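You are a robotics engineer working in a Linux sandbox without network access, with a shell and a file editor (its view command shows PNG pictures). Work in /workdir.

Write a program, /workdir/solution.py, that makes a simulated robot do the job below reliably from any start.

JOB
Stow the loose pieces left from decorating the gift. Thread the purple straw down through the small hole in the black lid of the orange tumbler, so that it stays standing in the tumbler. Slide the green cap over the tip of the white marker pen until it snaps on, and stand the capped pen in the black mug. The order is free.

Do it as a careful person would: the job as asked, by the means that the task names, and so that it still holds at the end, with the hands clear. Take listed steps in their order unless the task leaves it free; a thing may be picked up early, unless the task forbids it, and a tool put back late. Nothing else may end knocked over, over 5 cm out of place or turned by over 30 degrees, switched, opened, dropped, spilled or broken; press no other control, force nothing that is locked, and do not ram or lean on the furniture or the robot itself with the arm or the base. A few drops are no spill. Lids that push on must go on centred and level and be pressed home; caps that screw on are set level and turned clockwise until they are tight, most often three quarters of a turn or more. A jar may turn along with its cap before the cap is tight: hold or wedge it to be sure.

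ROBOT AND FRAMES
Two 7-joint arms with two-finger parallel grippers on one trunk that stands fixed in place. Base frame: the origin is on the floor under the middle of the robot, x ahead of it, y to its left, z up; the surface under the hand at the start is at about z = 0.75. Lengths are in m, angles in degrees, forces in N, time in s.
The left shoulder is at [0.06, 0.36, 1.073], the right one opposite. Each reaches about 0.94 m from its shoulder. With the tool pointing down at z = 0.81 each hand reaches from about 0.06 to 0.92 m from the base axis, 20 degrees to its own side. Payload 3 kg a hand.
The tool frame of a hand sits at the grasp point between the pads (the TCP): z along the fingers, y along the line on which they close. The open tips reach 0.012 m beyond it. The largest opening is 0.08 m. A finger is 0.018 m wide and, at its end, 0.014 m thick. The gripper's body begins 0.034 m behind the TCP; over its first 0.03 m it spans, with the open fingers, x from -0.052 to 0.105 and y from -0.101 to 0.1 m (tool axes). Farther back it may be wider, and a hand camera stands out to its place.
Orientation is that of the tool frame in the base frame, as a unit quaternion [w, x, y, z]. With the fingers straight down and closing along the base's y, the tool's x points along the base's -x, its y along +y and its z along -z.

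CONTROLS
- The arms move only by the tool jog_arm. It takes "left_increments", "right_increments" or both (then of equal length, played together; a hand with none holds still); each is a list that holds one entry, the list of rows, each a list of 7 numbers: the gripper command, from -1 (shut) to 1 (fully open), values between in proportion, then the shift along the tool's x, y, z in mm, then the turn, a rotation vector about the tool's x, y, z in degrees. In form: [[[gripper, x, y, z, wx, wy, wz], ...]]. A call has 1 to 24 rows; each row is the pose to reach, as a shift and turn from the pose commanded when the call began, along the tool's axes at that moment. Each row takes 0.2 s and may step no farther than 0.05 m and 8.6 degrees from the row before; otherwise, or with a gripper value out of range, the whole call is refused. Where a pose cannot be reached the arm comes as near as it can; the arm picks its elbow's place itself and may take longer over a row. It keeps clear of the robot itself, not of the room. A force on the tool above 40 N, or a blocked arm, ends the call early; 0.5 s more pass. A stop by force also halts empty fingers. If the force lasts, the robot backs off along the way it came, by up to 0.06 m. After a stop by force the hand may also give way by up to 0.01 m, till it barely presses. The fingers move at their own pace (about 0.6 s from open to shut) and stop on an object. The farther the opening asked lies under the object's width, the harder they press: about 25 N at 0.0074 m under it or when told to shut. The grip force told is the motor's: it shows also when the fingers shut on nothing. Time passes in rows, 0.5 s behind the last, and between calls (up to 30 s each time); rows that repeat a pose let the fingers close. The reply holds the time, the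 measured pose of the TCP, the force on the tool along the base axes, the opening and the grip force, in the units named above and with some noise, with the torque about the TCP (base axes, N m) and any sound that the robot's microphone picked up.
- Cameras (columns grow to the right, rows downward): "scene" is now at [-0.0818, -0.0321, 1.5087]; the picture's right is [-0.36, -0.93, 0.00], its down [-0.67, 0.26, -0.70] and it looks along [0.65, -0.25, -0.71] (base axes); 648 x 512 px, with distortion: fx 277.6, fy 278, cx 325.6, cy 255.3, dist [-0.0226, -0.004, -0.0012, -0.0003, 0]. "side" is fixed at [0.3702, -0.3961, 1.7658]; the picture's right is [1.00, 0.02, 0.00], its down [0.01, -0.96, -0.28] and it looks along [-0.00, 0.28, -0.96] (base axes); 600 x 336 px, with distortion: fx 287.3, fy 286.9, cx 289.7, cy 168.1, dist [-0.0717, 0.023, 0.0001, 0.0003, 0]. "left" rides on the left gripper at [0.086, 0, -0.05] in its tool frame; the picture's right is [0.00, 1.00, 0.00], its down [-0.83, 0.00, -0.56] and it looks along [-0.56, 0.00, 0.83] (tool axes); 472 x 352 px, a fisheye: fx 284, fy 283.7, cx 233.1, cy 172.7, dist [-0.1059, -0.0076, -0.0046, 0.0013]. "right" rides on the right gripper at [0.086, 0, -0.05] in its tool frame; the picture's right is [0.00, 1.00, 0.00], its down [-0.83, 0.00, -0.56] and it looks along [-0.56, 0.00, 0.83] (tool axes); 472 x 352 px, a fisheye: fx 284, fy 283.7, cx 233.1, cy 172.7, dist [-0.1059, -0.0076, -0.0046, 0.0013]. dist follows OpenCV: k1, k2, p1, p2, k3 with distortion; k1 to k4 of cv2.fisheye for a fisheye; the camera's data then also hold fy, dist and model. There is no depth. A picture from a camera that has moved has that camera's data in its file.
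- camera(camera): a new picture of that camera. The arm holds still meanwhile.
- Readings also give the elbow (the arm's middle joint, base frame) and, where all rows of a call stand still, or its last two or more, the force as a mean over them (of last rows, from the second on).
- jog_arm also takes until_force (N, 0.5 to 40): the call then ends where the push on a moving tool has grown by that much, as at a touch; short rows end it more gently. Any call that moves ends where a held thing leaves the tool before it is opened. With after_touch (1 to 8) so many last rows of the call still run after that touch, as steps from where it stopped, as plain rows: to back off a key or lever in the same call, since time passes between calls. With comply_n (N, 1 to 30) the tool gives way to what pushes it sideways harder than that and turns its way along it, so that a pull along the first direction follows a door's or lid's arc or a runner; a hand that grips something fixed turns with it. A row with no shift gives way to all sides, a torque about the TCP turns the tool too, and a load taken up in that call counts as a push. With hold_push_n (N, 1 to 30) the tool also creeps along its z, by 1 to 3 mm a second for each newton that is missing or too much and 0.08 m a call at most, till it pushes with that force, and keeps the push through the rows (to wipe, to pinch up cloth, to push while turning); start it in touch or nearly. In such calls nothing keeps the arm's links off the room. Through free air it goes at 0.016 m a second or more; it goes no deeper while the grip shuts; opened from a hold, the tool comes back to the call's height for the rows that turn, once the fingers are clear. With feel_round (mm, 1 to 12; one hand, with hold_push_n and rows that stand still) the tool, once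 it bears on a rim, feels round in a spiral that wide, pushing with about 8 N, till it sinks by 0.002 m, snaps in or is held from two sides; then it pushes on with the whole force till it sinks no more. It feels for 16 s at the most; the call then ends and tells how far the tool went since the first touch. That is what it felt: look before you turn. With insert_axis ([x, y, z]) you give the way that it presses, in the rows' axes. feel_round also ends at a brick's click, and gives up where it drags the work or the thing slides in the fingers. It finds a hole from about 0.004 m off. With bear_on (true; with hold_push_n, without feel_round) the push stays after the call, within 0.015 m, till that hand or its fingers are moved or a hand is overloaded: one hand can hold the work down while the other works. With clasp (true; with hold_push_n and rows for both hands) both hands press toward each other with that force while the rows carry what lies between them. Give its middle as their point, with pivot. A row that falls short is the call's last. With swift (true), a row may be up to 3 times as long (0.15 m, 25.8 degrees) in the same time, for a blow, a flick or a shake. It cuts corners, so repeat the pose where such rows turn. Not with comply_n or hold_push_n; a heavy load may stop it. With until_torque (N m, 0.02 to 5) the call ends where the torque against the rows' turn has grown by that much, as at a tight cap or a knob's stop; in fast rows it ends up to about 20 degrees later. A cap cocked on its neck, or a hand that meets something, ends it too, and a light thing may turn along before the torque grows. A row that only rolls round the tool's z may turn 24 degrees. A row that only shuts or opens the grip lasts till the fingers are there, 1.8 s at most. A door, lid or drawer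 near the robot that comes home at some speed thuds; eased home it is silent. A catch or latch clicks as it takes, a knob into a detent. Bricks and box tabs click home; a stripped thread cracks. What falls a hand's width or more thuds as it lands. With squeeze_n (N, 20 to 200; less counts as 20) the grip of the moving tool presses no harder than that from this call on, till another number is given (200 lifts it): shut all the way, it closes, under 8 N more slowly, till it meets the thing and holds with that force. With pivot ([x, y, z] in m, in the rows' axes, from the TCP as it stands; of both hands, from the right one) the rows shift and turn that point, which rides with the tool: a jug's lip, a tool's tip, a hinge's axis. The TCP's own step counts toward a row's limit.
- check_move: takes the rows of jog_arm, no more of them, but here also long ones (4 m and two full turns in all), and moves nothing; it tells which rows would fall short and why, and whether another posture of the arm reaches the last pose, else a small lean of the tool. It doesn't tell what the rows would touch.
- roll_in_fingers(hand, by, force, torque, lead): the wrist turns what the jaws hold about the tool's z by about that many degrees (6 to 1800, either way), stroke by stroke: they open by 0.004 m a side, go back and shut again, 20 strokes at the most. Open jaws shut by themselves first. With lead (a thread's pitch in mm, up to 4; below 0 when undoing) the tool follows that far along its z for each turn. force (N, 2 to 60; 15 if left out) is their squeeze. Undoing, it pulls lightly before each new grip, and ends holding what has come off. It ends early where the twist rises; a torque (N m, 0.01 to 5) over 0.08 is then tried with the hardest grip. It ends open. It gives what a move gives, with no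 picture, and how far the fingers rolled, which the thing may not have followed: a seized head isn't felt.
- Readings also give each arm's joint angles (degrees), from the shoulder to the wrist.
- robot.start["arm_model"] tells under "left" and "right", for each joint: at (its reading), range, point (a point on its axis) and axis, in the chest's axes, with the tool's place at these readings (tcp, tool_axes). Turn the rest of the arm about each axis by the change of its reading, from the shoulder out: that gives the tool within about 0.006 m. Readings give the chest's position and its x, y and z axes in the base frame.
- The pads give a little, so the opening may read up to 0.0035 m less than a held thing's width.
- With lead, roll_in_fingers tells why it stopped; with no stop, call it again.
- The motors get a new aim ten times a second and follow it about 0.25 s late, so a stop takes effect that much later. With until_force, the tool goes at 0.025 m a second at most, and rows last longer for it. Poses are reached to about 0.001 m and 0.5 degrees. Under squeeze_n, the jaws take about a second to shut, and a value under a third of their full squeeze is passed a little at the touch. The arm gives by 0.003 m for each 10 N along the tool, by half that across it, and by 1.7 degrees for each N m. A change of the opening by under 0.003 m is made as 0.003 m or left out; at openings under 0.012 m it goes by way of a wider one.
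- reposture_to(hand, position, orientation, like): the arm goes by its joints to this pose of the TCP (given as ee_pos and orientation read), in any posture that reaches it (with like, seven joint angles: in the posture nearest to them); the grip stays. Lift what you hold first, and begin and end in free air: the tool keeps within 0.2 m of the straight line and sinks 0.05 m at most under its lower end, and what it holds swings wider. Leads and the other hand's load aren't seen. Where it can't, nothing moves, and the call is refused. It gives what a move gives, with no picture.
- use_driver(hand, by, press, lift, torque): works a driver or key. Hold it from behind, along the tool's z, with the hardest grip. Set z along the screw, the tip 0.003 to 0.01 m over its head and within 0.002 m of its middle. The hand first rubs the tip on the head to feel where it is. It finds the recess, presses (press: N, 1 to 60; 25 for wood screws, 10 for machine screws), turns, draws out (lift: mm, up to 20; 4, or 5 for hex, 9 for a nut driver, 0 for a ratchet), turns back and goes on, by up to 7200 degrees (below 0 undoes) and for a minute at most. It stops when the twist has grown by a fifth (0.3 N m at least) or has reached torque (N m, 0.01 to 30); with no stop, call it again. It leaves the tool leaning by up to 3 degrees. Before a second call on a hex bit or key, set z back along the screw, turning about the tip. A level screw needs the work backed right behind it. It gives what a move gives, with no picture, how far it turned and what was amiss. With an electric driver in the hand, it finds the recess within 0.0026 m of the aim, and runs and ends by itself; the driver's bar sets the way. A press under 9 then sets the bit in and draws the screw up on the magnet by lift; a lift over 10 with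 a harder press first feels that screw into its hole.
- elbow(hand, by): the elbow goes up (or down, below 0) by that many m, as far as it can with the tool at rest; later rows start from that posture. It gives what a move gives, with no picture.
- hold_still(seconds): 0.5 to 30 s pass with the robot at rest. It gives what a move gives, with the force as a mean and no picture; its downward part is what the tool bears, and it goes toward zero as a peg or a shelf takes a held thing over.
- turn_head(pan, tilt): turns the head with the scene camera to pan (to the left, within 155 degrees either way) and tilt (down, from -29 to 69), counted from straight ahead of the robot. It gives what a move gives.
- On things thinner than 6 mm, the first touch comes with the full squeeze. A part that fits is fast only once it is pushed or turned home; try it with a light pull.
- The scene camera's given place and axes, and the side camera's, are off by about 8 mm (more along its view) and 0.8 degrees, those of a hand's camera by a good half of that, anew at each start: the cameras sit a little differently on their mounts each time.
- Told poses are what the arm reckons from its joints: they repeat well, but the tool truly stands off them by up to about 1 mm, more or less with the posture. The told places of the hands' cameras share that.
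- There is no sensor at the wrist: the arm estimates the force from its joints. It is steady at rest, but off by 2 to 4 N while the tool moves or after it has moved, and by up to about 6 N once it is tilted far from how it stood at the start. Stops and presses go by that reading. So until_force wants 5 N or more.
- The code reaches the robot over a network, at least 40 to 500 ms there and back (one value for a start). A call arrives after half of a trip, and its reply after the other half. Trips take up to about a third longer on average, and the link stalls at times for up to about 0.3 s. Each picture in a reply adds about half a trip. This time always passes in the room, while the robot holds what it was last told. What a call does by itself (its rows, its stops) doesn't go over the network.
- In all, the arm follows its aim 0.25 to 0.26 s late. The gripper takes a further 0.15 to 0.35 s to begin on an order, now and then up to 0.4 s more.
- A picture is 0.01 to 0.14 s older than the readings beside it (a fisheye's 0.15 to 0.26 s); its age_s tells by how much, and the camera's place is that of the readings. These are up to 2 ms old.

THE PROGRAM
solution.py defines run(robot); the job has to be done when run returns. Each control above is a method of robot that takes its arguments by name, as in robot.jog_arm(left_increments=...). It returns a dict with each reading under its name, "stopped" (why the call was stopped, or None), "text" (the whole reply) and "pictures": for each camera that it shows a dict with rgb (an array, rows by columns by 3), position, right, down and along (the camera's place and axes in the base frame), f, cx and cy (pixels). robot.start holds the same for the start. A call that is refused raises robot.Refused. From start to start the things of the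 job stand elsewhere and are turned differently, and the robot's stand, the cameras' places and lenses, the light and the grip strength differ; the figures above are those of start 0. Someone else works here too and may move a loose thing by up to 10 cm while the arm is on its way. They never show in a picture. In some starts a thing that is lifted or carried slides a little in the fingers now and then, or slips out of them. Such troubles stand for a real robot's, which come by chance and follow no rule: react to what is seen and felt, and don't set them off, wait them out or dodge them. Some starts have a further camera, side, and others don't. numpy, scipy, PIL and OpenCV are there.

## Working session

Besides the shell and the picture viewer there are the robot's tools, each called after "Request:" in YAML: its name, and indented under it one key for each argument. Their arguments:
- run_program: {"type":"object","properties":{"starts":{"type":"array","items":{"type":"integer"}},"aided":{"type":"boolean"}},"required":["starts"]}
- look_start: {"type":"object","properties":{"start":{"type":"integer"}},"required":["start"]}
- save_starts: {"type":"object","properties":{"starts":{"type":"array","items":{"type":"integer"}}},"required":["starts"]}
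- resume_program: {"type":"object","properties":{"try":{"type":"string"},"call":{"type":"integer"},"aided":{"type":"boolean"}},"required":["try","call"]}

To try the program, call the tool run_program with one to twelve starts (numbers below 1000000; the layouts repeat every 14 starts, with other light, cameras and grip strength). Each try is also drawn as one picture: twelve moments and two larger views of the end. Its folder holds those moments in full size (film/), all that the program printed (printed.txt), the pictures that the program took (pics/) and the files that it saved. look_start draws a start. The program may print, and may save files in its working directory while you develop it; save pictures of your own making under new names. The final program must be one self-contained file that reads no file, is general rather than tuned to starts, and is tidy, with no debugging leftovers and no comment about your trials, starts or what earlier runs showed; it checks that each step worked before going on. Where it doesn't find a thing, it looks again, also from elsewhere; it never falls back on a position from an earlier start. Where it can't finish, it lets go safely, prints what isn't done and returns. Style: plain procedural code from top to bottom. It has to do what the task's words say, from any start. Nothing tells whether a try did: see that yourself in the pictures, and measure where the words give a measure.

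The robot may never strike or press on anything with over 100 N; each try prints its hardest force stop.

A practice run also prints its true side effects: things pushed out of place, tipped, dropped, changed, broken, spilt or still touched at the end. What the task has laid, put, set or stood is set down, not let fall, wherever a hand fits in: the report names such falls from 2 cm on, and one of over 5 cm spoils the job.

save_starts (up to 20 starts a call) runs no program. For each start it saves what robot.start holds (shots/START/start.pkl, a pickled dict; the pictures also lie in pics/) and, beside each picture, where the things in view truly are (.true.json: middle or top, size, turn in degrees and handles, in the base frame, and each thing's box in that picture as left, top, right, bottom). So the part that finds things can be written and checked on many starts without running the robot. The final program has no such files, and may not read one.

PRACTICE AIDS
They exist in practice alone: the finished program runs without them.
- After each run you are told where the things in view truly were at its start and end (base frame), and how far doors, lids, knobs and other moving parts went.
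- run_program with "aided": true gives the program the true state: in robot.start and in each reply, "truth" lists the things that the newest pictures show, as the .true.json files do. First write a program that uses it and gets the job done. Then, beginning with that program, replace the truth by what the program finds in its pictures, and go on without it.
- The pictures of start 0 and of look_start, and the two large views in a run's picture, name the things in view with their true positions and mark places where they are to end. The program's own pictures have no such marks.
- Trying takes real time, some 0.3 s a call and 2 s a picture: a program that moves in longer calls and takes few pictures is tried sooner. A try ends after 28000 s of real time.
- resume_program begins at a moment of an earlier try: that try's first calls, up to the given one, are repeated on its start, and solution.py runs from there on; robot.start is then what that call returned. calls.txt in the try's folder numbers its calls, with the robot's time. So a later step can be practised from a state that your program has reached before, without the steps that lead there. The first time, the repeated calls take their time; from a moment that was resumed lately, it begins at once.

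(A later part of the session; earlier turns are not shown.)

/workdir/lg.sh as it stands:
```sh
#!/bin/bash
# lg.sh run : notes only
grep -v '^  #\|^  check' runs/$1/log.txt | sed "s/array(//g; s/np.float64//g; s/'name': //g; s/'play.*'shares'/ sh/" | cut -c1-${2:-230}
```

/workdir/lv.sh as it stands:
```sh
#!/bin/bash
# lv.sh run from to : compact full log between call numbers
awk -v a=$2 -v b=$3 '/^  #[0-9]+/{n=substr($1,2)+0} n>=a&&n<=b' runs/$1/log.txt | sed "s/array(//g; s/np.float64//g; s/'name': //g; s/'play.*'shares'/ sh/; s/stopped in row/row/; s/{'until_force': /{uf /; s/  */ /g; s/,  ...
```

```bash
cd /workdir && sed -i 's/; s\/, \/,\/g"/; s\/, \/,\/g; s\/,*.stops so far.: .[^}]*N.\/\/"/' lv.sh; ./lg.sh 012_start10 150 | head -40; ./lv.sh 012_start10 24 50 200 | grep -v "camera\|check"; echo; grep -h "passed" runs/012*/log.txt | cut -c1-180
```

```text
*** CASE cap
*** CASE straw
grasp cap left 12 24 [0.4659 0.2086 0.788 ] 180.0 4.242640687119286 [24.8 14.6  7.7 21.6 29.6 32.9 28.  19.6  9.2  7.2  7.   5.4  4.2  4.4  6.3 20.4 2
closer [0.0002 0.0014 0.    ] [0.8696]
*** LET GO left [0.4658 0.2097 0.9907]
grasp pen right 71 14 [0.4501 0.1317 0.762 ] -105.24550915229209 8.147792899408284 [15.9 21.  19.5 23.1 22.2 25.2 24.9 26.6 26.5 27.5 26.6 26.7 25.4 2
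closer [0.0006 0.0011 0.    ] [0.9154]
lay {'pen', 'origin': [0.0124, 0.    , 0.0039]), 'axis': [-1.    ,  0.    , -0.0029])} [ 0.41  -0.15   0.762] 90.0 3.2384973170391285
grasp pen right 6 14 [ 0.4086 -0.1713  0.7625] -90.59165193037116 0.0 [ 3.4  4.2  1.5  2.3  0.4  1.2  0.   0.8  0.4  1.2  1.5  2.3 11.3  4.2]
closer [0.0005 0.0011 0.    ] [0.9224]
Setback: the fingers missed the pen
grasp cap left 11 7 [0.5019 0.2088 0.762 ] 179.4642726744088 24.964993995195197 [46.9 42.4 38.7 36.1 36.1 39.  42.7]
closer [0.0014 0.0015 0.    ] [0.9783]
mouth [104.1451  78.6618  82.4087  77.1462]
Setback: something is in the way to the cap
grasp cap left 10 7 [0.5023 0.2089 0.762 ] 163.19820004278168 26.479786894603482 [46.7 42.1 38.1 35.9 36.1 38.7 42.6]
closer [0.0008 0.0016 0.    ] [0.9783]
mouth [100.5954  66.3133  61.0067  64.5289]
Setback: something is in the way to the cap
grasp cap left 12 7 [0.5022 0.2084 0.762 ] -164.49682379651233 29.58512256724984 [46.8 42.5 38.4 35.7 35.9 38.8 42.4]
closer [0.0013 0.0017 0.    ] [1.]
mouth [93.5223 89.4981 92.0364 93.5352]
Setback: something is in the way to the cap
grasp cap left 11 7 [0.5022 0.2093 0.762 ] 178.92943006790668 33.978239349298846 [46.8 42.2 38.9 35.6 35.5 38.5 42.3]
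closer [0.001  0.0014 0.    ] [0.9565]
mouth [93.2854 74.7106 77.115  70.8162]
Setback: something is in the way to the cap
grasp cap right 3 7 [0.527  0.2095 0.7627] -0.3919355657690205 34.85348766833871 [46.3 41.7 37.9 34.9 35.2 38.1 41.8]
closer [0. 0. 0.] [0.]
Setback: the cap has been moved
Not done: the capped pen is not in the mug
grasp straw right 1 2 [ 0.5841 -0.4513  0.762 ] -30.045463842707242 3.0 [5.7 3. ]
closer [ 0.0003  0.0015 -0.    ] [1.]
*** LET GO right [ 0.5845 -0.4503  0.9905]
Setback: the straw slipped out
grasp straw right 1 2 [ 0.5824 -0.4495  0.762 ] -30.126867805600977 0.0 [6.5 0. ]
closer [ 0.0004  0.0016 -0.    ] [1.]
straw [ 0.4983 -0.0517  0.9552] [-0.0054 -0.0021  1.    ] [0.7031 0.7188] lid [ 0.4997 -0.0501  0.9266] [0.848  0.9722] 0.9720974581109153
straw [ 0.4998 -0.0502  0.9353] [-0.0053 -0.0037  1.    ] [0.8125 0.7969] lid [ 0.4995 -0.0502  0.9265] [0.9722 0.8528] 0.9317129436466429
tip [-0.0008  0.      0.0044]
 #24 40.3 l 3 [0.4658,0.2097,0.9905] F [0.8,-1.0,-0.3] gap 0.0 [ 8 -14 12 146 4 47 17] 
 #25 42.4 l 8 [0.4999,0.4766,0.9897] F [0.3,-0.3,-0.2] gap 0.0 [ -7 -10 -8 142 -2 47 -14] 
 #26 46.2 r 16 [0.4457,0.1759,0.9989] F [-0.9,1.7,-0.3] gap 0.0799 [32 35 23 81 6 81 51] 
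 #28 48.5 l 3 [0.4998,0.4322,0.9898] F [0.0,-0.6,0.2] gap 0.0 [ -4 -11 -5 144 -1 47 -8] 
grasp pen right 71 14 [0.4501 0.1317 0.762 ] -105.24550915229209 8.147792899408284 [15.9 21. 19.5 23.1 22.2 25.2 24.9 26.6 26.5 27.5 26.6 26.7 25.4 26. ]
 #29 51.5 r 12 [0.4499,0.1318,0.9901] F [0.3,1.8,-0.6] gap 0.0367 [ 24 21 30 106 -12 56 -15] 
 #30 53.4 r 7 [0.4494,0.1322,0.8473] F [-0.1,2.1,-1.2] gap 0.0367 [ 28 34 25 109 -21 41 -10] 
closer [0.0006 0.0011 0. ] [0.9154]
 #32 54.6 r 2 [0.4501,0.1325,0.8372] F [-0.8,2.2,-0.9] gap 0.0367 [ 28 35 24 109 -22 40 -9] 
 #33 58.4 r 16 [0.4509,0.1331,0.7658] F [-0.9,0.9,-0.1] gap 0.0367 [ 32 44 20 106 -25 35 -7] {uf 7} 
 #34 60.2 r 6 [0.4511,0.133,0.7625] F [-0.7,0.8,2.1] gap 0.0365 [ 32 44 20 106 -25 34 -7] {uf 7} 
 #35 61.7 r 3 [0.4509,0.1331,0.7625] F [-2.0,1.2,2.4] gap 0.0155 [ 32 44 20 106 -25 34 -7] 
 #36 64.5 r 11 [0.4504,0.1325,0.9901] F [0.2,1.0,-0.1] gap 0.0153 [ 25 21 30 106 -12 56 -15] 
lay {'pen','origin': [0.0124,0. ,0.0039]),'axis': [-1. ,0. ,-0.0029])} [ 0.41 -0.15 0.762] 90.0 3.2384973170391285
 #37 72.3 r 23 [0.4095,-0.1503,0.9904] F [-0.4,1.3,0.0] gap 0.0153 [ 12 -19 20 151 9 47 114] 
 #38 75.6 r 7 [0.4094,-0.1501,0.8522] F [-0.7,2.3,-1.5] gap 0.0153 [-62 -26 102 151 51 34 85] 
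 #39 80.0 r 19 [0.4097,-0.15,0.7656] F [0.4,1.2,-0.1] gap 0.0153 [-86 -36 130 145 72 28 71] {uf 7} 
 #40 81.7 r 6 [0.4097,-0.1499,0.7624] F [0.4,0.9,2.4] gap 0.0153 [-86 -36 130 145 72 28 70] {uf 7} 
 #41 83.3 r 3 [0.4099,-0.1496,0.7624] F [0.6,1.8,3.2] gap 0.0401 [-86 -36 130 145 72 28 70] 
 #42 86.0 r 11 [0.4093,-0.1497,0.9902] F [-1.7,1.8,-1.5] gap 0.0403 [-33 -38 63 148 40 58 91] 
 #43 89.4 r 14 [0.407,-0.1963,0.9983] F [-1.3,2.0,0.1] gap 0.0403 [-26 -14 46 138 17 76 10] 
grasp pen right 6 14 [ 0.4086 -0.1713 0.7625] -90.59165193037116 0.0 [ 3.4 4.2 1.5 2.3 0.4 1.2 0. 0.8 0.4 1.2 1.5 2.3 11.3 4.2]
 #45 94.0 r 14 [0.4089,-0.1713,0.9907] F [-1.7,0.6,0.8] gap 0.0364 [ -8 -24 37 152 19 50 -75] 
 #46 96.0 r 7 [0.4088,-0.1711,0.8476] F [-0.4,1.2,-1.2] gap 0.0364 [-15 4 42 157 -7 21 -56] 
closer [0.0005 0.0011 0. ] [0.9224]
 #48 97.2 r 2 [0.4087,-0.1702,0.838] F [-1.5,1.0,-0.3] gap 0.0364 [-14 6 40 156 -12 19 -52] 
 #49 101.0 r 16 [0.409,-0.1704,0.7665] F [-0.7,1.4,0.8] gap 0.0364 [ -1 22 20 151 -42 11 -30] {uf 7} 
 #50 102.9 r 7 [0.4091,-0.1701,0.7625] F [-0.2,0.1,4.8] gap 0.0364 [ 0 22 19 151 -43 11 -29] {uf 7} 

  #51 104.1 r 3 [0.409, -0.1702, 0.7625] F [-1.5, 0.1, 5.6] gap 0.0016 [  0  22  20 151 -43  11 -29]  {'stopped': 'stopped in row 1 (right hand): the force on the tool passed ', 's
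  #34 62.4 r 3 [0.35, 0.1558, 0.7638] F [-1.6, -2.2, 5.4] gap 0.0156 [ 98  46 -36 113  45  36 105]  {'stopped': 'stopped in row 1 (right hand): the force on the tool passed ', 'sto
  #76 145.1 r 3 [0.4123, -0.2493, 0.7644] F [-1.7, 0.8, 5.3] gap 0.0154 [ 96  45 -61 150  85  39  -9]  {'stopped': 'stopped in row 1 (right hand): the force on the tool passed ', '
  #164 301.4 r 3 [0.4192, -0.3263, 0.7635] F [-1.5, -0.8, -0.3] gap 0.0154 [   1   17    4  156    5   13 -166]  {'stopped': 'stopped in row 1 (right hand): the force on the tool p
  #224 417.0 r 6 [0.4188, -0.3247, 0.7634] F [-1.0, -1.6, 0.4] gap 0.036 [  11   17   -3  156   16   14 -174] {'until_force': 7} {'stopped': 'stopped in row 5 (right hand): the for
```

```bash
cd /workdir && wc -l src/*.py && cat src/10_head.py src/20_geometry.py src/30_motion.py
```

```text
   43 src/10_head.py
   56 src/20_geometry.py
  131 src/30_motion.py
  230 src/40_vision.py
  114 src/50_search.py
  269 src/60_grasp.py
  184 src/70_pen.py
  105 src/80_straw.py
   83 src/90_run.py
   87 src/collect.py
   34 src/dev.py
    1 src/s_case.py
   26 src/s_drop.py
   19 src/s_mouth.py
   12 src/s_survey.py
 1394 total
"""Caps the marker pen and stands it in the mug, then threads the straw into the tumbler."""

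import cv2
import numpy as np
from scipy.ndimage import map_coordinates
from scipy.spatial.transform import Rotation

UP = np.array([0.0, 0.0, 1.0])
TABLE = 0.75
TRAVEL_HEIGHT = TABLE + 0.24
MUG_RIM = TABLE + 0.095
MUG_FLOOR = TABLE + 0.007
LID_TOP = TABLE + 0.177
TUMBLER_FLOOR = TABLE + 0.004

HANDS = ("left", "right")
SIDE = {"left": 1, "right": -1}
OTHER = {"left": "right", "right": "left"}
SHOULDER = {hand: np.array([0.06, 0.36 * SIDE[hand], 1.073]) for hand in HANDS}
CAMERA_PLACE = np.array([0.086, 0.0, -0.051])
CAMERA_ELEVATION = 55.7

# A shape is a row of cylinders along one axis: (from, to, radius, colour).
CAP_LENGTH, PEN_SHOULDER, PEN_NECK, PEN_TIP, CAPPED_LENGTH, STRAW_LENGTH = 0.047, 0.0873, 0.1082, 0.1177, 0.1345, 0.23
SHAPES = {
    "pen": [(0.0, 0.004, 0.0084, "white"), (0.004, 0.0135, 0.0086, "green"), (0.0135, PEN_SHOULDER, 0.0084, "white"),
            (PEN_SHOULDER, PEN_NECK, 0.0055, "white"), (PEN_NECK, PEN_TIP, 0.0022, "green")],
    "cap": [(0.0, CAP_LENGTH, 0.0087, "green")],
    "capped pen": [(0.0, CAP_LENGTH, 0.0087, "green"), (CAP_LENGTH, 0.121, 0.0084, "white"),
                   (0.121, 0.1305, 0.0086, "green"), (0.1305, CAPPED_LENGTH, 0.0084, "white")],
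    "straw": [(0.0, STRAW_LENGTH, 0.004, "purple")],
    "lid": [(-0.014, -0.0007, 0.049, "black")],
    "mug": [(-0.001, 0.0, 0.0385, "white")],
}

# Where the fingers take each thing, counted along its shape: the left hand end on, the right hand across.
CAP_GRIP = 0.009
GRIP = {"pen": 0.0355, "cap": 0.037, "capped pen": 0.058, "straw": 0.209}
SLANT = np.array([0.0, 1.0, 1.0]) / np.sqrt(2)
DETOUR = 6.0
TRIES = 6

state = {}


# ---------------------------------------------------------------- geometry

def unit(vector):
    vector = np.asarray(vector, float)
    return vector / np.maximum(np.linalg.norm(vector, axis=-1, keepdims=True), 1e-12)


def heading(degrees):
    """The level unit vector that points this many degrees to the left of straight ahead."""
    angle = np.radians(degrees)
    return np.stack([np.cos(angle), np.sin(angle), np.zeros_like(angle)], axis=-1)


def bearing(vector):
    return float(np.degrees(np.arctan2(vector[1], vector[0])))


def angle_between(a, b):
    return float(np.degrees(np.arccos(np.clip(unit(a) @ unit(b), -1, 1))))


def across(vector, axis):
    """The part of the vector that is square to the axis."""
    return vector - (vector @ axis) * axis


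def turn_matrix(rotation_vector):
    return Rotation.from_rotvec(rotation_vector).as_matrix()


def turn_onto(a, b):
    """The shortest rotation that takes direction a to direction b."""
    return turn_matrix(unit(np.cross(a, b)) * np.radians(angle_between(a, b)))


def frame_of(z, x):
    """Tool axes as columns, with the fingers along z and the camera's side toward x."""
    z = unit(z)
    x = unit(across(np.asarray(x, float), z))
    return np.column_stack([x, np.cross(z, x), z])


def down_frame(yaw, pitch=0.0):
    """Fingers down, the camera's side toward yaw and raised by pitch."""
    lean = np.radians(pitch)
    return frame_of(heading(yaw) * np.sin(lean) - UP * np.cos(lean), heading(yaw))


def viewing_pose(target, eye):
    """The tool pose that puts the hand's camera at eye, aimed at target."""
    view = target - eye
    elevation = np.degrees(np.arctan2(-view[2], np.hypot(view[0], view[1])))
    frame = down_frame(bearing(-view), elevation - CAMERA_ELEVATION)
    return eye - frame @ CAMERA_PLACE, frame


# ------------------------------------------------------------------ motion

def tool_pose(hand):
    reading = state["reading"]
    w, x, y, z = reading[hand + "_orientation"]
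    return np.array(reading[hand + "_ee_pos"], float), Rotation.from_quat([x, y, z, w]).as_matrix()


def finger_gap(hand):
    return state["reading"][hand + "_finger_gap"]


def last_joint(hand):
    return state["reading"][hand + "_joint angles"][6]


def wrist_yaw(hand, position, frame, joint=None):
    """Splits a frame into a lean and a yaw, the yaw counted the way that the last joint can turn."""
    lean = turn_onto(-UP, frame[:, 2])
    side = SIDE[hand]
    arm = bearing(position - SHOULDER[hand])
    if joint is None:
        middle = 180 + side * (max(side * arm, -30) - 45)
    else:
        middle = 180 + arm + side * joint
    yaw = middle + (bearing(lean.T @ frame[:, 0]) - middle + 180) % 360 - 180
    return Rotation.from_matrix(lean).as_rotvec(), yaw


def path_between(hand, start, goal, step, joint=None):
    """Poses along the straight line from start to goal, close enough together for single rows."""
    lean_0, yaw_0 = wrist_yaw(hand, *start, joint)
    lean_1, yaw_1 = wrist_yaw(hand, *goal)
    turn = np.hypot(np.degrees(np.linalg.norm(lean_1 - lean_0)), yaw_1 - yaw_0)
    if turn > 180 and angle_between(start[1][:, 0], goal[1][:, 0]) < 25 and np.linalg.norm(lean_1 - lean_0) < 0.4:
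        yaw_1 = yaw_0 + (yaw_1 - yaw_0 + 180) % 360 - 180
        turn = np.hypot(np.degrees(np.linalg.norm(lean_1 - lean_0)), yaw_1 - yaw_0)
    count = int(np.ceil(max(np.linalg.norm(goal[0] - start[0]) / step, turn / 7.5, 1)))
    return [(start[0] + share * (goal[0] - start[0]),
             turn_matrix(lean_0 + share * (lean_1 - lean_0)) @ down_frame(yaw_0 + share * (yaw_1 - yaw_0)))
            for share in np.arange(1, count + 1) / count]


def rows_for(hand, poses):
    position, frame = state["aim"][hand]
    rows, turn = [], np.zeros(3)
    for place, axes in poses:
        short = Rotation.from_matrix(frame.T @ axes).as_rotvec(degrees=True)
        turn = min(short, short - 360 * unit(short), key=lambda way: np.linalg.norm(way - turn))
        rows.append([float(value) for value in (state["grip"][hand], *(1000 * frame.T @ (place - position)), *turn)])
    return rows


def jog(robot, hand, poses, **options):
    """One call of jog_arm. Keeps track of the commanded pose and returns why the call stopped, if it did."""
    reply = robot.jog_arm(**{hand + "_increments": [rows_for(hand, poses)]}, **options)
    state["reading"] = reply
    state["heard"] += str(reply.get("heard", ""))
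    stopped = "out of reach" if "out of reach" in reply["text"] else None
    if reply["stopped"]:
        stopped = reply["stopped"].split(";")[0].split(": ")[-1]
    reached = tool_pose(hand)
    slant = np.degrees(Rotation.from_matrix(reached[1].T @ poses[-1][1]).magnitude())
    on_course = np.linalg.norm(reached[0] - poses[-1][0]) < 0.003 and slant < 1.5
    state["aim"][hand] = poses[-1] if on_course and not stopped else reached
    return stopped


def glide(robot, hand, position, frame=None, step=0.04, **options):
    """Moves the TCP in a straight line and lets it settle. Returns why it stopped, if it did."""
    goal = (np.asarray(position, float), state["aim"][hand][1] if frame is None else frame)
    for _ in range(8):
        poses = path_between(hand, state["aim"][hand], goal, step, last_joint(hand)) + [goal]
        stopped = jog(robot, hand, poses[:24], **options)
        if stopped or len(poses) <= 24:
            return stopped
    return "no way found"


def expect(condition, trouble):
    if not condition:
        raise RuntimeError(trouble)


def move(robot, hand, position, frame=None, step=0.04, **options):
    """A glide that has to get through."""
    stopped = glide(robot, hand, position, frame, step, **options)
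    expect(not stopped, f"the {hand} hand didn't get through ({stopped})")


def rise(robot, hand, height=TRAVEL_HEIGHT):
    """Straight up to this height, or as near to it as the arm reaches."""
    position = state["aim"][hand][0]
    if position[2] < height - 0.02:
        stopped = glide(robot, hand, [position[0], position[1], height], step=0.025)
        expect(stopped in (None, "out of reach"), f"the {hand} hand couldn't rise ({stopped})")


def back_off(robot, hand, distance):
    """Draws the hand back along its fingers."""
    position, frame = state["aim"][hand]
    move(robot, hand, position - distance * frame[:, 2], step=0.012)


def in_reach(robot, hand, position, frame):
    """Whether the hand can get above this pose and then straight down to it."""
    above = (np.array([position[0], position[1], TRAVEL_HEIGHT]), frame)
    way = path_between(hand, state["aim"][hand], above, 0.04, last_joint(hand))[3::4] + [above, (position, frame)]
    return "fall short" not in robot.check_move(**{hand + "_increments": [rows_for(hand, way)]})["text"]


def set_gap(robot, hand, gap):
    """Opens the fingers to this width; 0 shuts them on whatever lies between."""
    state["grip"][hand] = gap / 0.04 - 1
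    jog(robot, hand, [state["aim"][hand]] * 3)


def holding(hand):
    return state["grip"][hand] == -1 and finger_gap(hand) > 0.002


def park(robot, hand, clear_of=0.0):
    """Takes the hand to its own side, well over the table and well away from the work at this y."""
    y = SIDE[hand] * max(0.42, SIDE[hand] * clear_of + 0.3)
    long_load = holding(hand) and state["held"][hand]["name"] in ("straw", "capped pen")
    place = np.array([np.clip(state["edge"] + 0.17, 0.41, 0.5), y, TRAVEL_HEIGHT + 0.07 * long_load])
    if np.linalg.norm(state["aim"][hand][0] - place) > 0.03:
        rise(robot, hand)
        move(robot, hand, place, down_frame(180))
```

```bash
cd /workdir && cat src/40_vision.py src/50_search.py
```

```text
# ------------------------------------------------------------------ vision

def ramp(value, low, high):
    return np.clip((value - low) / (high - low), 0, 1)


def colour_maps(rgb):
    """For each colour, how much every pixel looks like it, from 0 to 1."""
    red, green, blue = np.moveaxis(cv2.GaussianBlur(rgb, (0, 0), 0.7), 2, 0)
    bright = np.maximum(np.maximum(red, green), blue)
    least = np.minimum(np.minimum(red, green), blue)
    scale = bright + 15
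    hue = green / (red + 1)
    yellow = ramp((np.minimum(red, green) - blue) / scale, 0.25, 0.45) * ramp(hue, 0.58, 0.7) * ramp(hue, 1.2, 1.05)
    lit = green > 0.5 * np.average(green, weights=yellow + 1e-6)
    return {"bare": np.maximum(yellow * ramp(bright, 40, 70), ramp(least, 215, 240)),
            "clear": cv2.dilate(cv2.erode(np.float32(lit & (yellow > 0.5)), np.ones((11, 11))), np.ones((9, 9))),
            "finger": 1 - yellow,
            "green": ramp((green - red) / scale, 0.0, 0.25) * ramp((green - blue) / scale, 0.03, 0.2),
            "purple": ramp((np.minimum(red, blue) - green) / (scale + 25), -0.02, 0.16),
            "orange": ramp((red - blue) / scale, 0.5, 0.7) * ramp(hue, 0.68, 0.56) * ramp(bright, 60, 100),
            "white": ramp((bright - least) / scale, 0.6, 0.35) * ramp(bright, 45, 80) * ramp(hue, 1.25, 1.1),
            "black": ramp(bright, 130, 70) * ramp(bright - least, 75, 45)}


def shot_of(picture):
    rgb = picture["rgb"].astype(np.float32)
    return {"place": np.array(picture["position"], float),
            "axes": np.column_stack([picture["right"], picture["down"], picture["along"]]),
            "focal": np.array([picture["f"], picture["fy"]]), "centre": np.array([picture["cx"], picture["cy"]]),
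            "bend": np.r_[picture["dist"][::-1], 1.0], "rgb": rgb, **colour_maps(rgb)}


def project(shot, points):
    """Column and row of each point in the fisheye picture; far outside it for what the lens can't see."""
    local = (points - shot["place"]) @ shot["axes"]
    radius = np.hypot(local[..., 0], local[..., 1]) + 1e-12
    angle = np.arctan2(radius, local[..., 2])
    pixels = local[..., :2] * (angle * np.polyval(shot["bend"], angle ** 2) / radius)[..., None]
    return np.where((angle < 1.0)[..., None], pixels * shot["focal"] + shot["centre"], -100.0)


def sample(image, pixels):
    return map_coordinates(image, [pixels[..., 1], pixels[..., 0]], order=1)


def colour_at(shot, colour, points):
    return sample(shot[colour], project(shot, points))


def pixel_size(shot, points):
    return np.linalg.norm(points - shot["place"], axis=-1, keepdims=True) / shot["focal"][0]


def likeness(shot, shape, origins, axes, on_table=False):
    """How well the picture shows the shape in each of these poses, from 0 to 1."""
    view = unit(origins + axes * (shape[0][0] + shape[-1][1]) / 2 - shot["place"])
    side = unit(np.cross(axes, view))[:, None]
    margin = 0.002 + 2 * pixel_size(shot, origins)
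    scores = []
    for start, end, radius, colour in shape:
        if end - start > 0.005:
            count = int(np.clip((end - start) / 0.006, 1, 12))
            line = origins[:, None] + np.linspace(start, end, 2 * count + 1)[1::2, None] * axes[:, None]
            flanks = line + np.array([1, -1])[:, None, None, None] * side * (radius + margin[:, None])
            apart = colour_at(shot, "bare", flanks) if on_table else 1 - colour_at(shot, colour, flanks)
            scores.append(np.mean(colour_at(shot, colour, line) * (0.2 + 0.4 * apart.sum(axis=0)), axis=1))
    score = (np.mean(scores, axis=0) + np.min(scores, axis=0)) / 2
    slant = np.abs(np.sum(axes * view, axis=-1, keepdims=True))
    for way, level, (_, _, radius, colour) in ((-1, shape[0][0], shape[0]), (1, shape[-1][1], shape[-1])):
        beyond = level + way * (radius * slant + margin) / np.sqrt(1.01 - slant ** 2)
        score = score * (1 - 0.25 * colour_at(shot, colour, origins + axes * beyond))
    return score


def outline(shot, shape, origin, axis, gripped=np.inf):
    """Points on the shape's edges as the camera sees it, with their outward directions and inner colours.

    The stretch that lies between the pads, at the distance gripped, is left out."""
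    eye = shot["place"] - origin
    toward = unit(across(eye, axis))
    side = np.cross(axis, toward)
    radii = [0.0] + [piece[2] for piece in shape] + [0.0]
    points, outward, colours = [], [], []
    for index, (start, end, radius, colour) in enumerate(shape):
        near = min(radius / (eye @ toward), 0.9)
        levels = np.linspace(start, end, int(min((end - start) / 0.003, 30)) + 2)[1:-1]
        levels = levels[np.abs(levels - gripped) > 0.016]
        for sign in (1, -1):
            normal = near * toward + sign * np.sqrt(1 - near ** 2) * side
            points.append(origin + levels[:, None] * axis + radius * normal)
            outward.append(np.tile(normal, (len(levels), 1)))
            colours += [colour] * len(levels)
        for way, level, neighbour in ((-1, start, radii[index]), (1, end, radii[index + 2])):
            step = neighbour < radius - 0.001
            if step or (colour == "green" and neighbour < radius + 0.001):
                half = np.linspace(np.arcsin(neighbour / radius) + 0.15 if step else 0.15, 1.1 + 5 * radius, int(2 + 300 * radius))
                turns = np.r_[-half, half][:, None]
                face_seen = step and way * (eye @ axis - level) > 0
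                spokes = np.sin(turns) * side + np.cos(turns) * (-toward if face_seen else toward)
                rim = origin + level * axis + radius * spokes
                normal = unit(np.cross(np.cross(axis, spokes), rim - shot["place"]))
                points.append(rim)
                outward.append(normal * np.sign(normal @ (way * axis))[:, None])
                colours += [colour] * len(rim)
    return np.vstack(points), np.vstack(outward), np.array(colours)


def find_edges(shot, points, outward, colours, reach):
    """Looks up to reach pixels to either side for where each colour ends. Gives the planes of sight and weights."""
    size = pixel_size(shot, points)
    steps = np.arange(-reach - 3, reach + 3.1, 0.5)
    pixels = project(shot, points[:, None] + (outward * size)[:, None] * steps[:, None])
    member = np.zeros(pixels.shape[:2])
    for colour in set(colours):
        member[colours == colour] = sample(shot[colour], pixels[colours == colour])
    rgb = np.stack([sample(shot["rgb"][..., channel], pixels) for channel in range(3)], axis=-1)
    height, width = shot["rgb"].shape[:2]
    inside = np.all((pixels > 0) & (pixels < [width - 1, height - 1]), axis=-1)
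    ending = np.clip(member[:, :-10] - member[:, 10:], 0, 1) * inside[:, :-10] * inside[:, 10:]
    slope = np.linalg.norm(rgb[:, 7:-3] - rgb[:, 3:-7], axis=-1)
    steps = steps[5:-5]
    best = np.argmax(ending * np.sqrt(slope) / (1 + (steps / (2 * reach)) ** 2), axis=1)
    close = np.abs(steps - steps[best, None]) < 1.6
    mass = np.clip(slope * close - 0.5 * np.max(slope * close, axis=1, keepdims=True), 0, None) + 1e-9 * close
    rays = unit(points + outward * size * (mass @ steps / mass.sum(axis=1))[:, None] - shot["place"])
    planes = unit(outward - np.sum(outward * rays, axis=1, keepdims=True) * rays) / size
    return planes @ shot["axes"], ramp(ending[np.arange(len(best)), best], 0.25, 0.6)


def fit(edges_of, spread, reaches):
    """Adjusts numbers, which are 0 give or take spread, till the edges that they imply lie on those in the pictures.

    edges_of(numbers) lists (shot, points, outward, colours). Gives the numbers and, for each entry, the share
    of its points that found their edge."""
    spread = np.asarray(spread, float)
    numbers = np.zeros(len(spread))

    def misfit(trial):
        return np.concatenate([np.sum((points - shot["place"]) @ shot["axes"] * planes, axis=1)
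                               for (shot, points, _, _), (planes, _) in zip(edges_of(trial), marks)])

    for reach in reaches:
        marks = [find_edges(*edges, reach) for edges in edges_of(numbers)]
        trust = np.concatenate([weights for _, weights in marks])
        slopes = np.column_stack([(misfit(numbers + nudge) - misfit(numbers - nudge)) * 50 for nudge in np.diag(spread / 100)])
        errors, change = misfit(numbers), np.zeros(len(spread))
        for tolerance in np.geomspace(reach, max(reach / 6, 0.6), 8):
            weighted = slopes.T * trust / (1 + ((errors + slopes @ change) / tolerance) ** 2) ** 2
            change = -np.linalg.solve(weighted @ slopes + 2 * np.eye(len(spread)), weighted @ errors + 2 * numbers / spread)
        numbers = numbers + change * spread
    agree = trust * (np.abs(misfit(numbers)) < 1.5)
    return numbers, [part.mean() for part in np.split(agree, np.cumsum([len(weights) for _, weights in marks])[:-1])]


def remounted(shot, numbers):
    """The shot with its camera shifted and turned along its own axes."""
    return {**shot, "place": shot["place"] + shot["axes"] @ numbers[:3], "axes": shot["axes"] @ turn_matrix(numbers[3:])}


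def refine(shots, things, reaches=(16, 8, 4, 3)):
    """Fits things to the edges in the shots. Each thing tells its play: a pivot, axes and how far it may be off.

    The things come back in their new poses, with the share of their outline that each shot bears out."""
    def posed(numbers):
        for thing, own in zip(things, numbers.reshape(-1, 6)):
            pivot, frame, _ = thing["play"]
            turn = turn_matrix(frame @ own[3:])
            yield {**thing, "origin": pivot + frame @ own[:3] + turn @ (thing["origin"] - pivot), "axis": turn @ thing["axis"]}

    def edges_of(numbers):
        cameras = [remounted(shot, own) for shot, own in zip(shots, numbers.reshape(-1, 6)[len(things):])]
        return [(shot, *outline(shot, SHAPES[thing["name"]], thing["origin"], thing["axis"], thing.get("gripped", np.inf)))
                for thing in posed(numbers) for shot in cameras]

    slack = [0.001] * 3 + [0.004] * 3 if len(shots) > 1 else [1e-5] * 6
    numbers, shares = fit(edges_of, np.concatenate([thing["play"][2] for thing in things] + [slack] * len(shots)), reaches)
    return [{**thing, "shares": own} for thing, own in zip(posed(numbers), np.reshape(shares, (len(things), -1)))]


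def point_on(thing, distance):
    return thing["origin"] + distance * thing["axis"]


def middle_of(thing):
    shape = SHAPES[thing["name"]]
    return point_on(thing, (shape[0][0] + shape[-1][1]) / 2)


def on_table(thing):
    """The thing with the play of one that can only slide and turn on the table."""
    return {**thing, "play": (middle_of(thing), np.eye(3), [0.008, 0.008, 0.0005, 0.001, 0.001, 0.08])}


def look(robot, hand):
    return remounted(shot_of(robot.camera(camera=hand)["pictures"][hand]), state["mount"][hand])


def look_at_table(robot, hand):
    """A look that is also kept for judging where there is room."""
    state["views"].append(look(robot, hand))
    return state["views"][-1]


def finger_outline(hand):
    """Points on the front, outer and slanting edges of both fingers, as outline gives them."""
    position, frame = tool_pose(hand)
    points, outward = [], []
    for start, end in (((0.001, 0.009), (0.014, 0.0094)), ((0.0149, 0.0075), (0.015, -0.005)),
                       ((0.0177, -0.0085), (0.0262, -0.0215))):
        y, z = np.linspace(start, end, 10).T
        for side in (1, -1):
            points.append(np.column_stack([np.full(10, 0.009), side * (finger_gap(hand) / 2 + y), z]))
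            outward.append(np.tile(unit([0, side * (start[1] - end[1]), end[0] - start[0]]), (10, 1)))
    return position + np.vstack(points) @ frame.T, np.vstack(outward) @ frame.T, np.full(60, "finger")


def calibrate(robot, hand):
    """Finds how the hand's camera sits on its mount from where it sees the fingers against the cloth."""
    best = (0.0, np.zeros(6))
    for x, y in ((0.34, 0.42), (0.38, 0.32), (0.35, 0.52)):
        move(robot, hand, [x, SIDE[hand] * y, TRAVEL_HEIGHT], down_frame(180, 33))
        shot, edges = look(robot, hand), finger_outline(hand)
        numbers, (share,) = fit(lambda own: [(remounted(shot, own), *edges)], [0.005] * 3 + [0.007] * 3, (30, 15, 6, 3, 3))
        best = max(best, (share, numbers), key=lambda entry: entry[0])
        if share > 0.75:
            break
    state["mount"][hand] = best[1]


# --------------------------------------------- finding things on the table

def level_grid(height):
    x, y = np.meshgrid(np.arange(0.15, 0.85, 0.003), np.arange(-0.95, 0.95, 0.003))
    return np.stack([x, y, np.full_like(x, height)], axis=-1)


def seeds_for(shot, height, colour, window):
    """Level grid points in patches of the colour that are small beside the window and have bare cloth near."""
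    grid = level_grid(height)
    pixels = project(shot, grid)
    own, bare = sample(shot[colour], pixels), sample(shot["bare"], pixels)
    size = (int(window / 0.003),) * 2
    return grid[(own > 0.4) & (cv2.blur(own, size) < 0.45) & (cv2.blur(bare, size) > 0.15)]


def rod_guesses(shot, name):
    """Scores, origins and axes for a rod that lies on the table, and for a cap also as it stands on its mouth."""
    shape = SHAPES[name]
    start, end, radius, colour = next(piece for piece in shape if piece[3] != "white")
    middle = (start + end) / 2
    seeds = seeds_for(shot, TABLE + radius, colour, 0.06)
    origins = [seeds - middle * axis for axis in heading(np.arange(0.0, 360, 3))]
    axes = [np.tile(axis, (len(seeds), 1)) for axis in heading(np.arange(0.0, 360, 3))]
    if name == "cap":
        origins.append(seeds_for(shot, TABLE + middle, colour, 0.06) + middle * UP)
        axes.append(np.tile(-UP, (len(origins[-1]), 1)))
    scores = [likeness(shot, shape, *poses, on_table=True) for poses in zip(origins, axes)]
    return np.concatenate(scores), np.vstack(origins), np.vstack(axes)


def ring(shot, colour, centres, radius, drop=0.0):
    """The colour at 24 places round each centre."""
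    return colour_at(shot, colour, centres[:, None] + radius * heading(np.arange(0.0, 360, 15)) - drop * UP)


def mug_guesses(shot):
    """The mug's mouth is a white disc with a black wall or handle beside it."""
    centres = seeds_for(shot, MUG_RIM, "white", 0.2)
    inside = np.minimum(ring(shot, "white", centres, 0.02).mean(axis=1), ring(shot, "white", centres, 0.033).mean(axis=1))
    outside = (ring(shot, "white", centres, 0.044) * (1 - ring(shot, "black", centres, 0.044))).mean(axis=1)
    black = np.maximum(ring(shot, "black", centres, 0.055, 0.02), ring(shot, "black", centres, 0.039, 0.03))
    return inside * (1 - outside) * (0.3 + 0.7 * np.sort(black, axis=1)[:, -1]), centres, np.tile(UP, (len(centres), 1))


def lid_guesses(shot):
    """The tumbler's lid is a black disc with orange below it."""
    centres = seeds_for(shot, LID_TOP, "black", 0.2)
    inside = np.minimum(ring(shot, "black", centres, 0.025).mean(axis=1), ring(shot, "black", centres, 0.044).mean(axis=1))
    outside = np.minimum(ring(shot, "black", centres, 0.055), ring(shot, "black", centres, 0.055, 0.014)).mean(axis=1)
    orange = ramp(ring(shot, "orange", centres, 0.03, 0.1).mean(axis=1), 0, 0.25)
    return inside * (1 - outside) * (0.6 + 0.4 * orange), centres, np.tile(UP, (len(centres), 1))


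def spot(shot, name):
    """The best match for the named thing in a shot, rated from 0 to 1 by its colours and its outline."""
    scores, origins, axes = mug_guesses(shot) if name == "mug" else lid_guesses(shot) if name == "lid" else rod_guesses(shot, name)
    middles = middle_of({"name": name, "origin": origins, "axis": axes})
    best = {"name": name, "rating": 0.0}
    for _ in range(4):
        if scores.max(initial=0) <= max(best["rating"], 0.25):
            break
        index = scores.argmax()
        thing, = refine([shot], [on_table({"name": name, "origin": origins[index], "axis": axes[index]})], (8, 4, 3))
        best = max(best, {**thing, "rating": scores[index] * thing["shares"][0]}, key=lambda match: match["rating"])
        scores = scores * ((np.linalg.norm(middles - middles[index], axis=1) > 0.03) | (axes[:, 2] != axes[index, 2]))
    return best


def hover(robot, hand, target, height=0.33):
    """Looks down on a place with one hand's camera, after the other hand has made room."""
    if holding(hand) and state["held"][hand]["name"] == "capped pen":
        height = max(height, 0.45)
    park(robot, OTHER[hand], target[1])
    rise(robot, hand)
    eye = np.array([np.clip(target[0] - 0.06, 0.3, 0.43), np.clip(target[1], -0.8, 0.8), TABLE + height])
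    move(robot, hand, *viewing_pose(np.array([max(target[0], eye[0] + 0.03), target[1], TABLE]), eye))
    return look_at_table(robot, hand)


def survey(robot, names):
    """Fresh looks from high up, for where the named things roughly are and where the table begins."""
    state["views"] = []
    for y in (0.5, 0.2):
        for hand in HANDS:
            eye = np.array([0.36, y * SIDE[hand], TABLE + 0.47])
            move(robot, hand, *viewing_pose(eye + [0.14, 0, -0.47], eye))
            look_at_table(robot, hand)
    for name in names:
        match = max((spot(shot, name) for shot in state["views"]), key=lambda found: found["rating"])
        if match["rating"] > 0.3:
            state["seen"][name] = middle_of(match)
    grid = level_grid(TABLE)
    state["edge"] = np.percentile(grid[sum(colour_at(shot, "clear", grid) for shot in state["views"]) > 0.9][:, 0], 1)


def find(robot, hand, name):
    """Looks where the thing was last seen, then all over the table, till a view from close above shows it."""
    height, aside = {"lid": (0.47, [0.05, 0.15]), "mug": (0.36, [0, 0.09])}.get(name, (0.33, [0, 0]))
    last = state["seen"].get(name, np.array([0.42, 0.25 * SIDE[hand], TABLE]))[:2]
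    sweep = [np.array([x, y]) for x in (0.36, 0.6) for y in np.arange(-0.75, 0.76, 0.25)]
    for place in [last, last + [0.08, 0.1]] + sorted(sweep, key=lambda other: np.linalg.norm(other - last)):
        for _ in range(2):
            looker = hand if SIDE[hand] * place[1] > (-0.2 if not holding(OTHER[hand]) else -0.25) else OTHER[hand]
            match = spot(hover(robot, looker, place + aside, height), name)
            if match["rating"] < 0.3:
                break
            if match["rating"] > 0.5 and np.linalg.norm(middle_of(match)[:2] - place) < 0.1:
                state["seen"][name] = middle_of(match)
                return match
            place = middle_of(match)[:2]
    raise RuntimeError(f"the {name} is nowhere to be seen")
```

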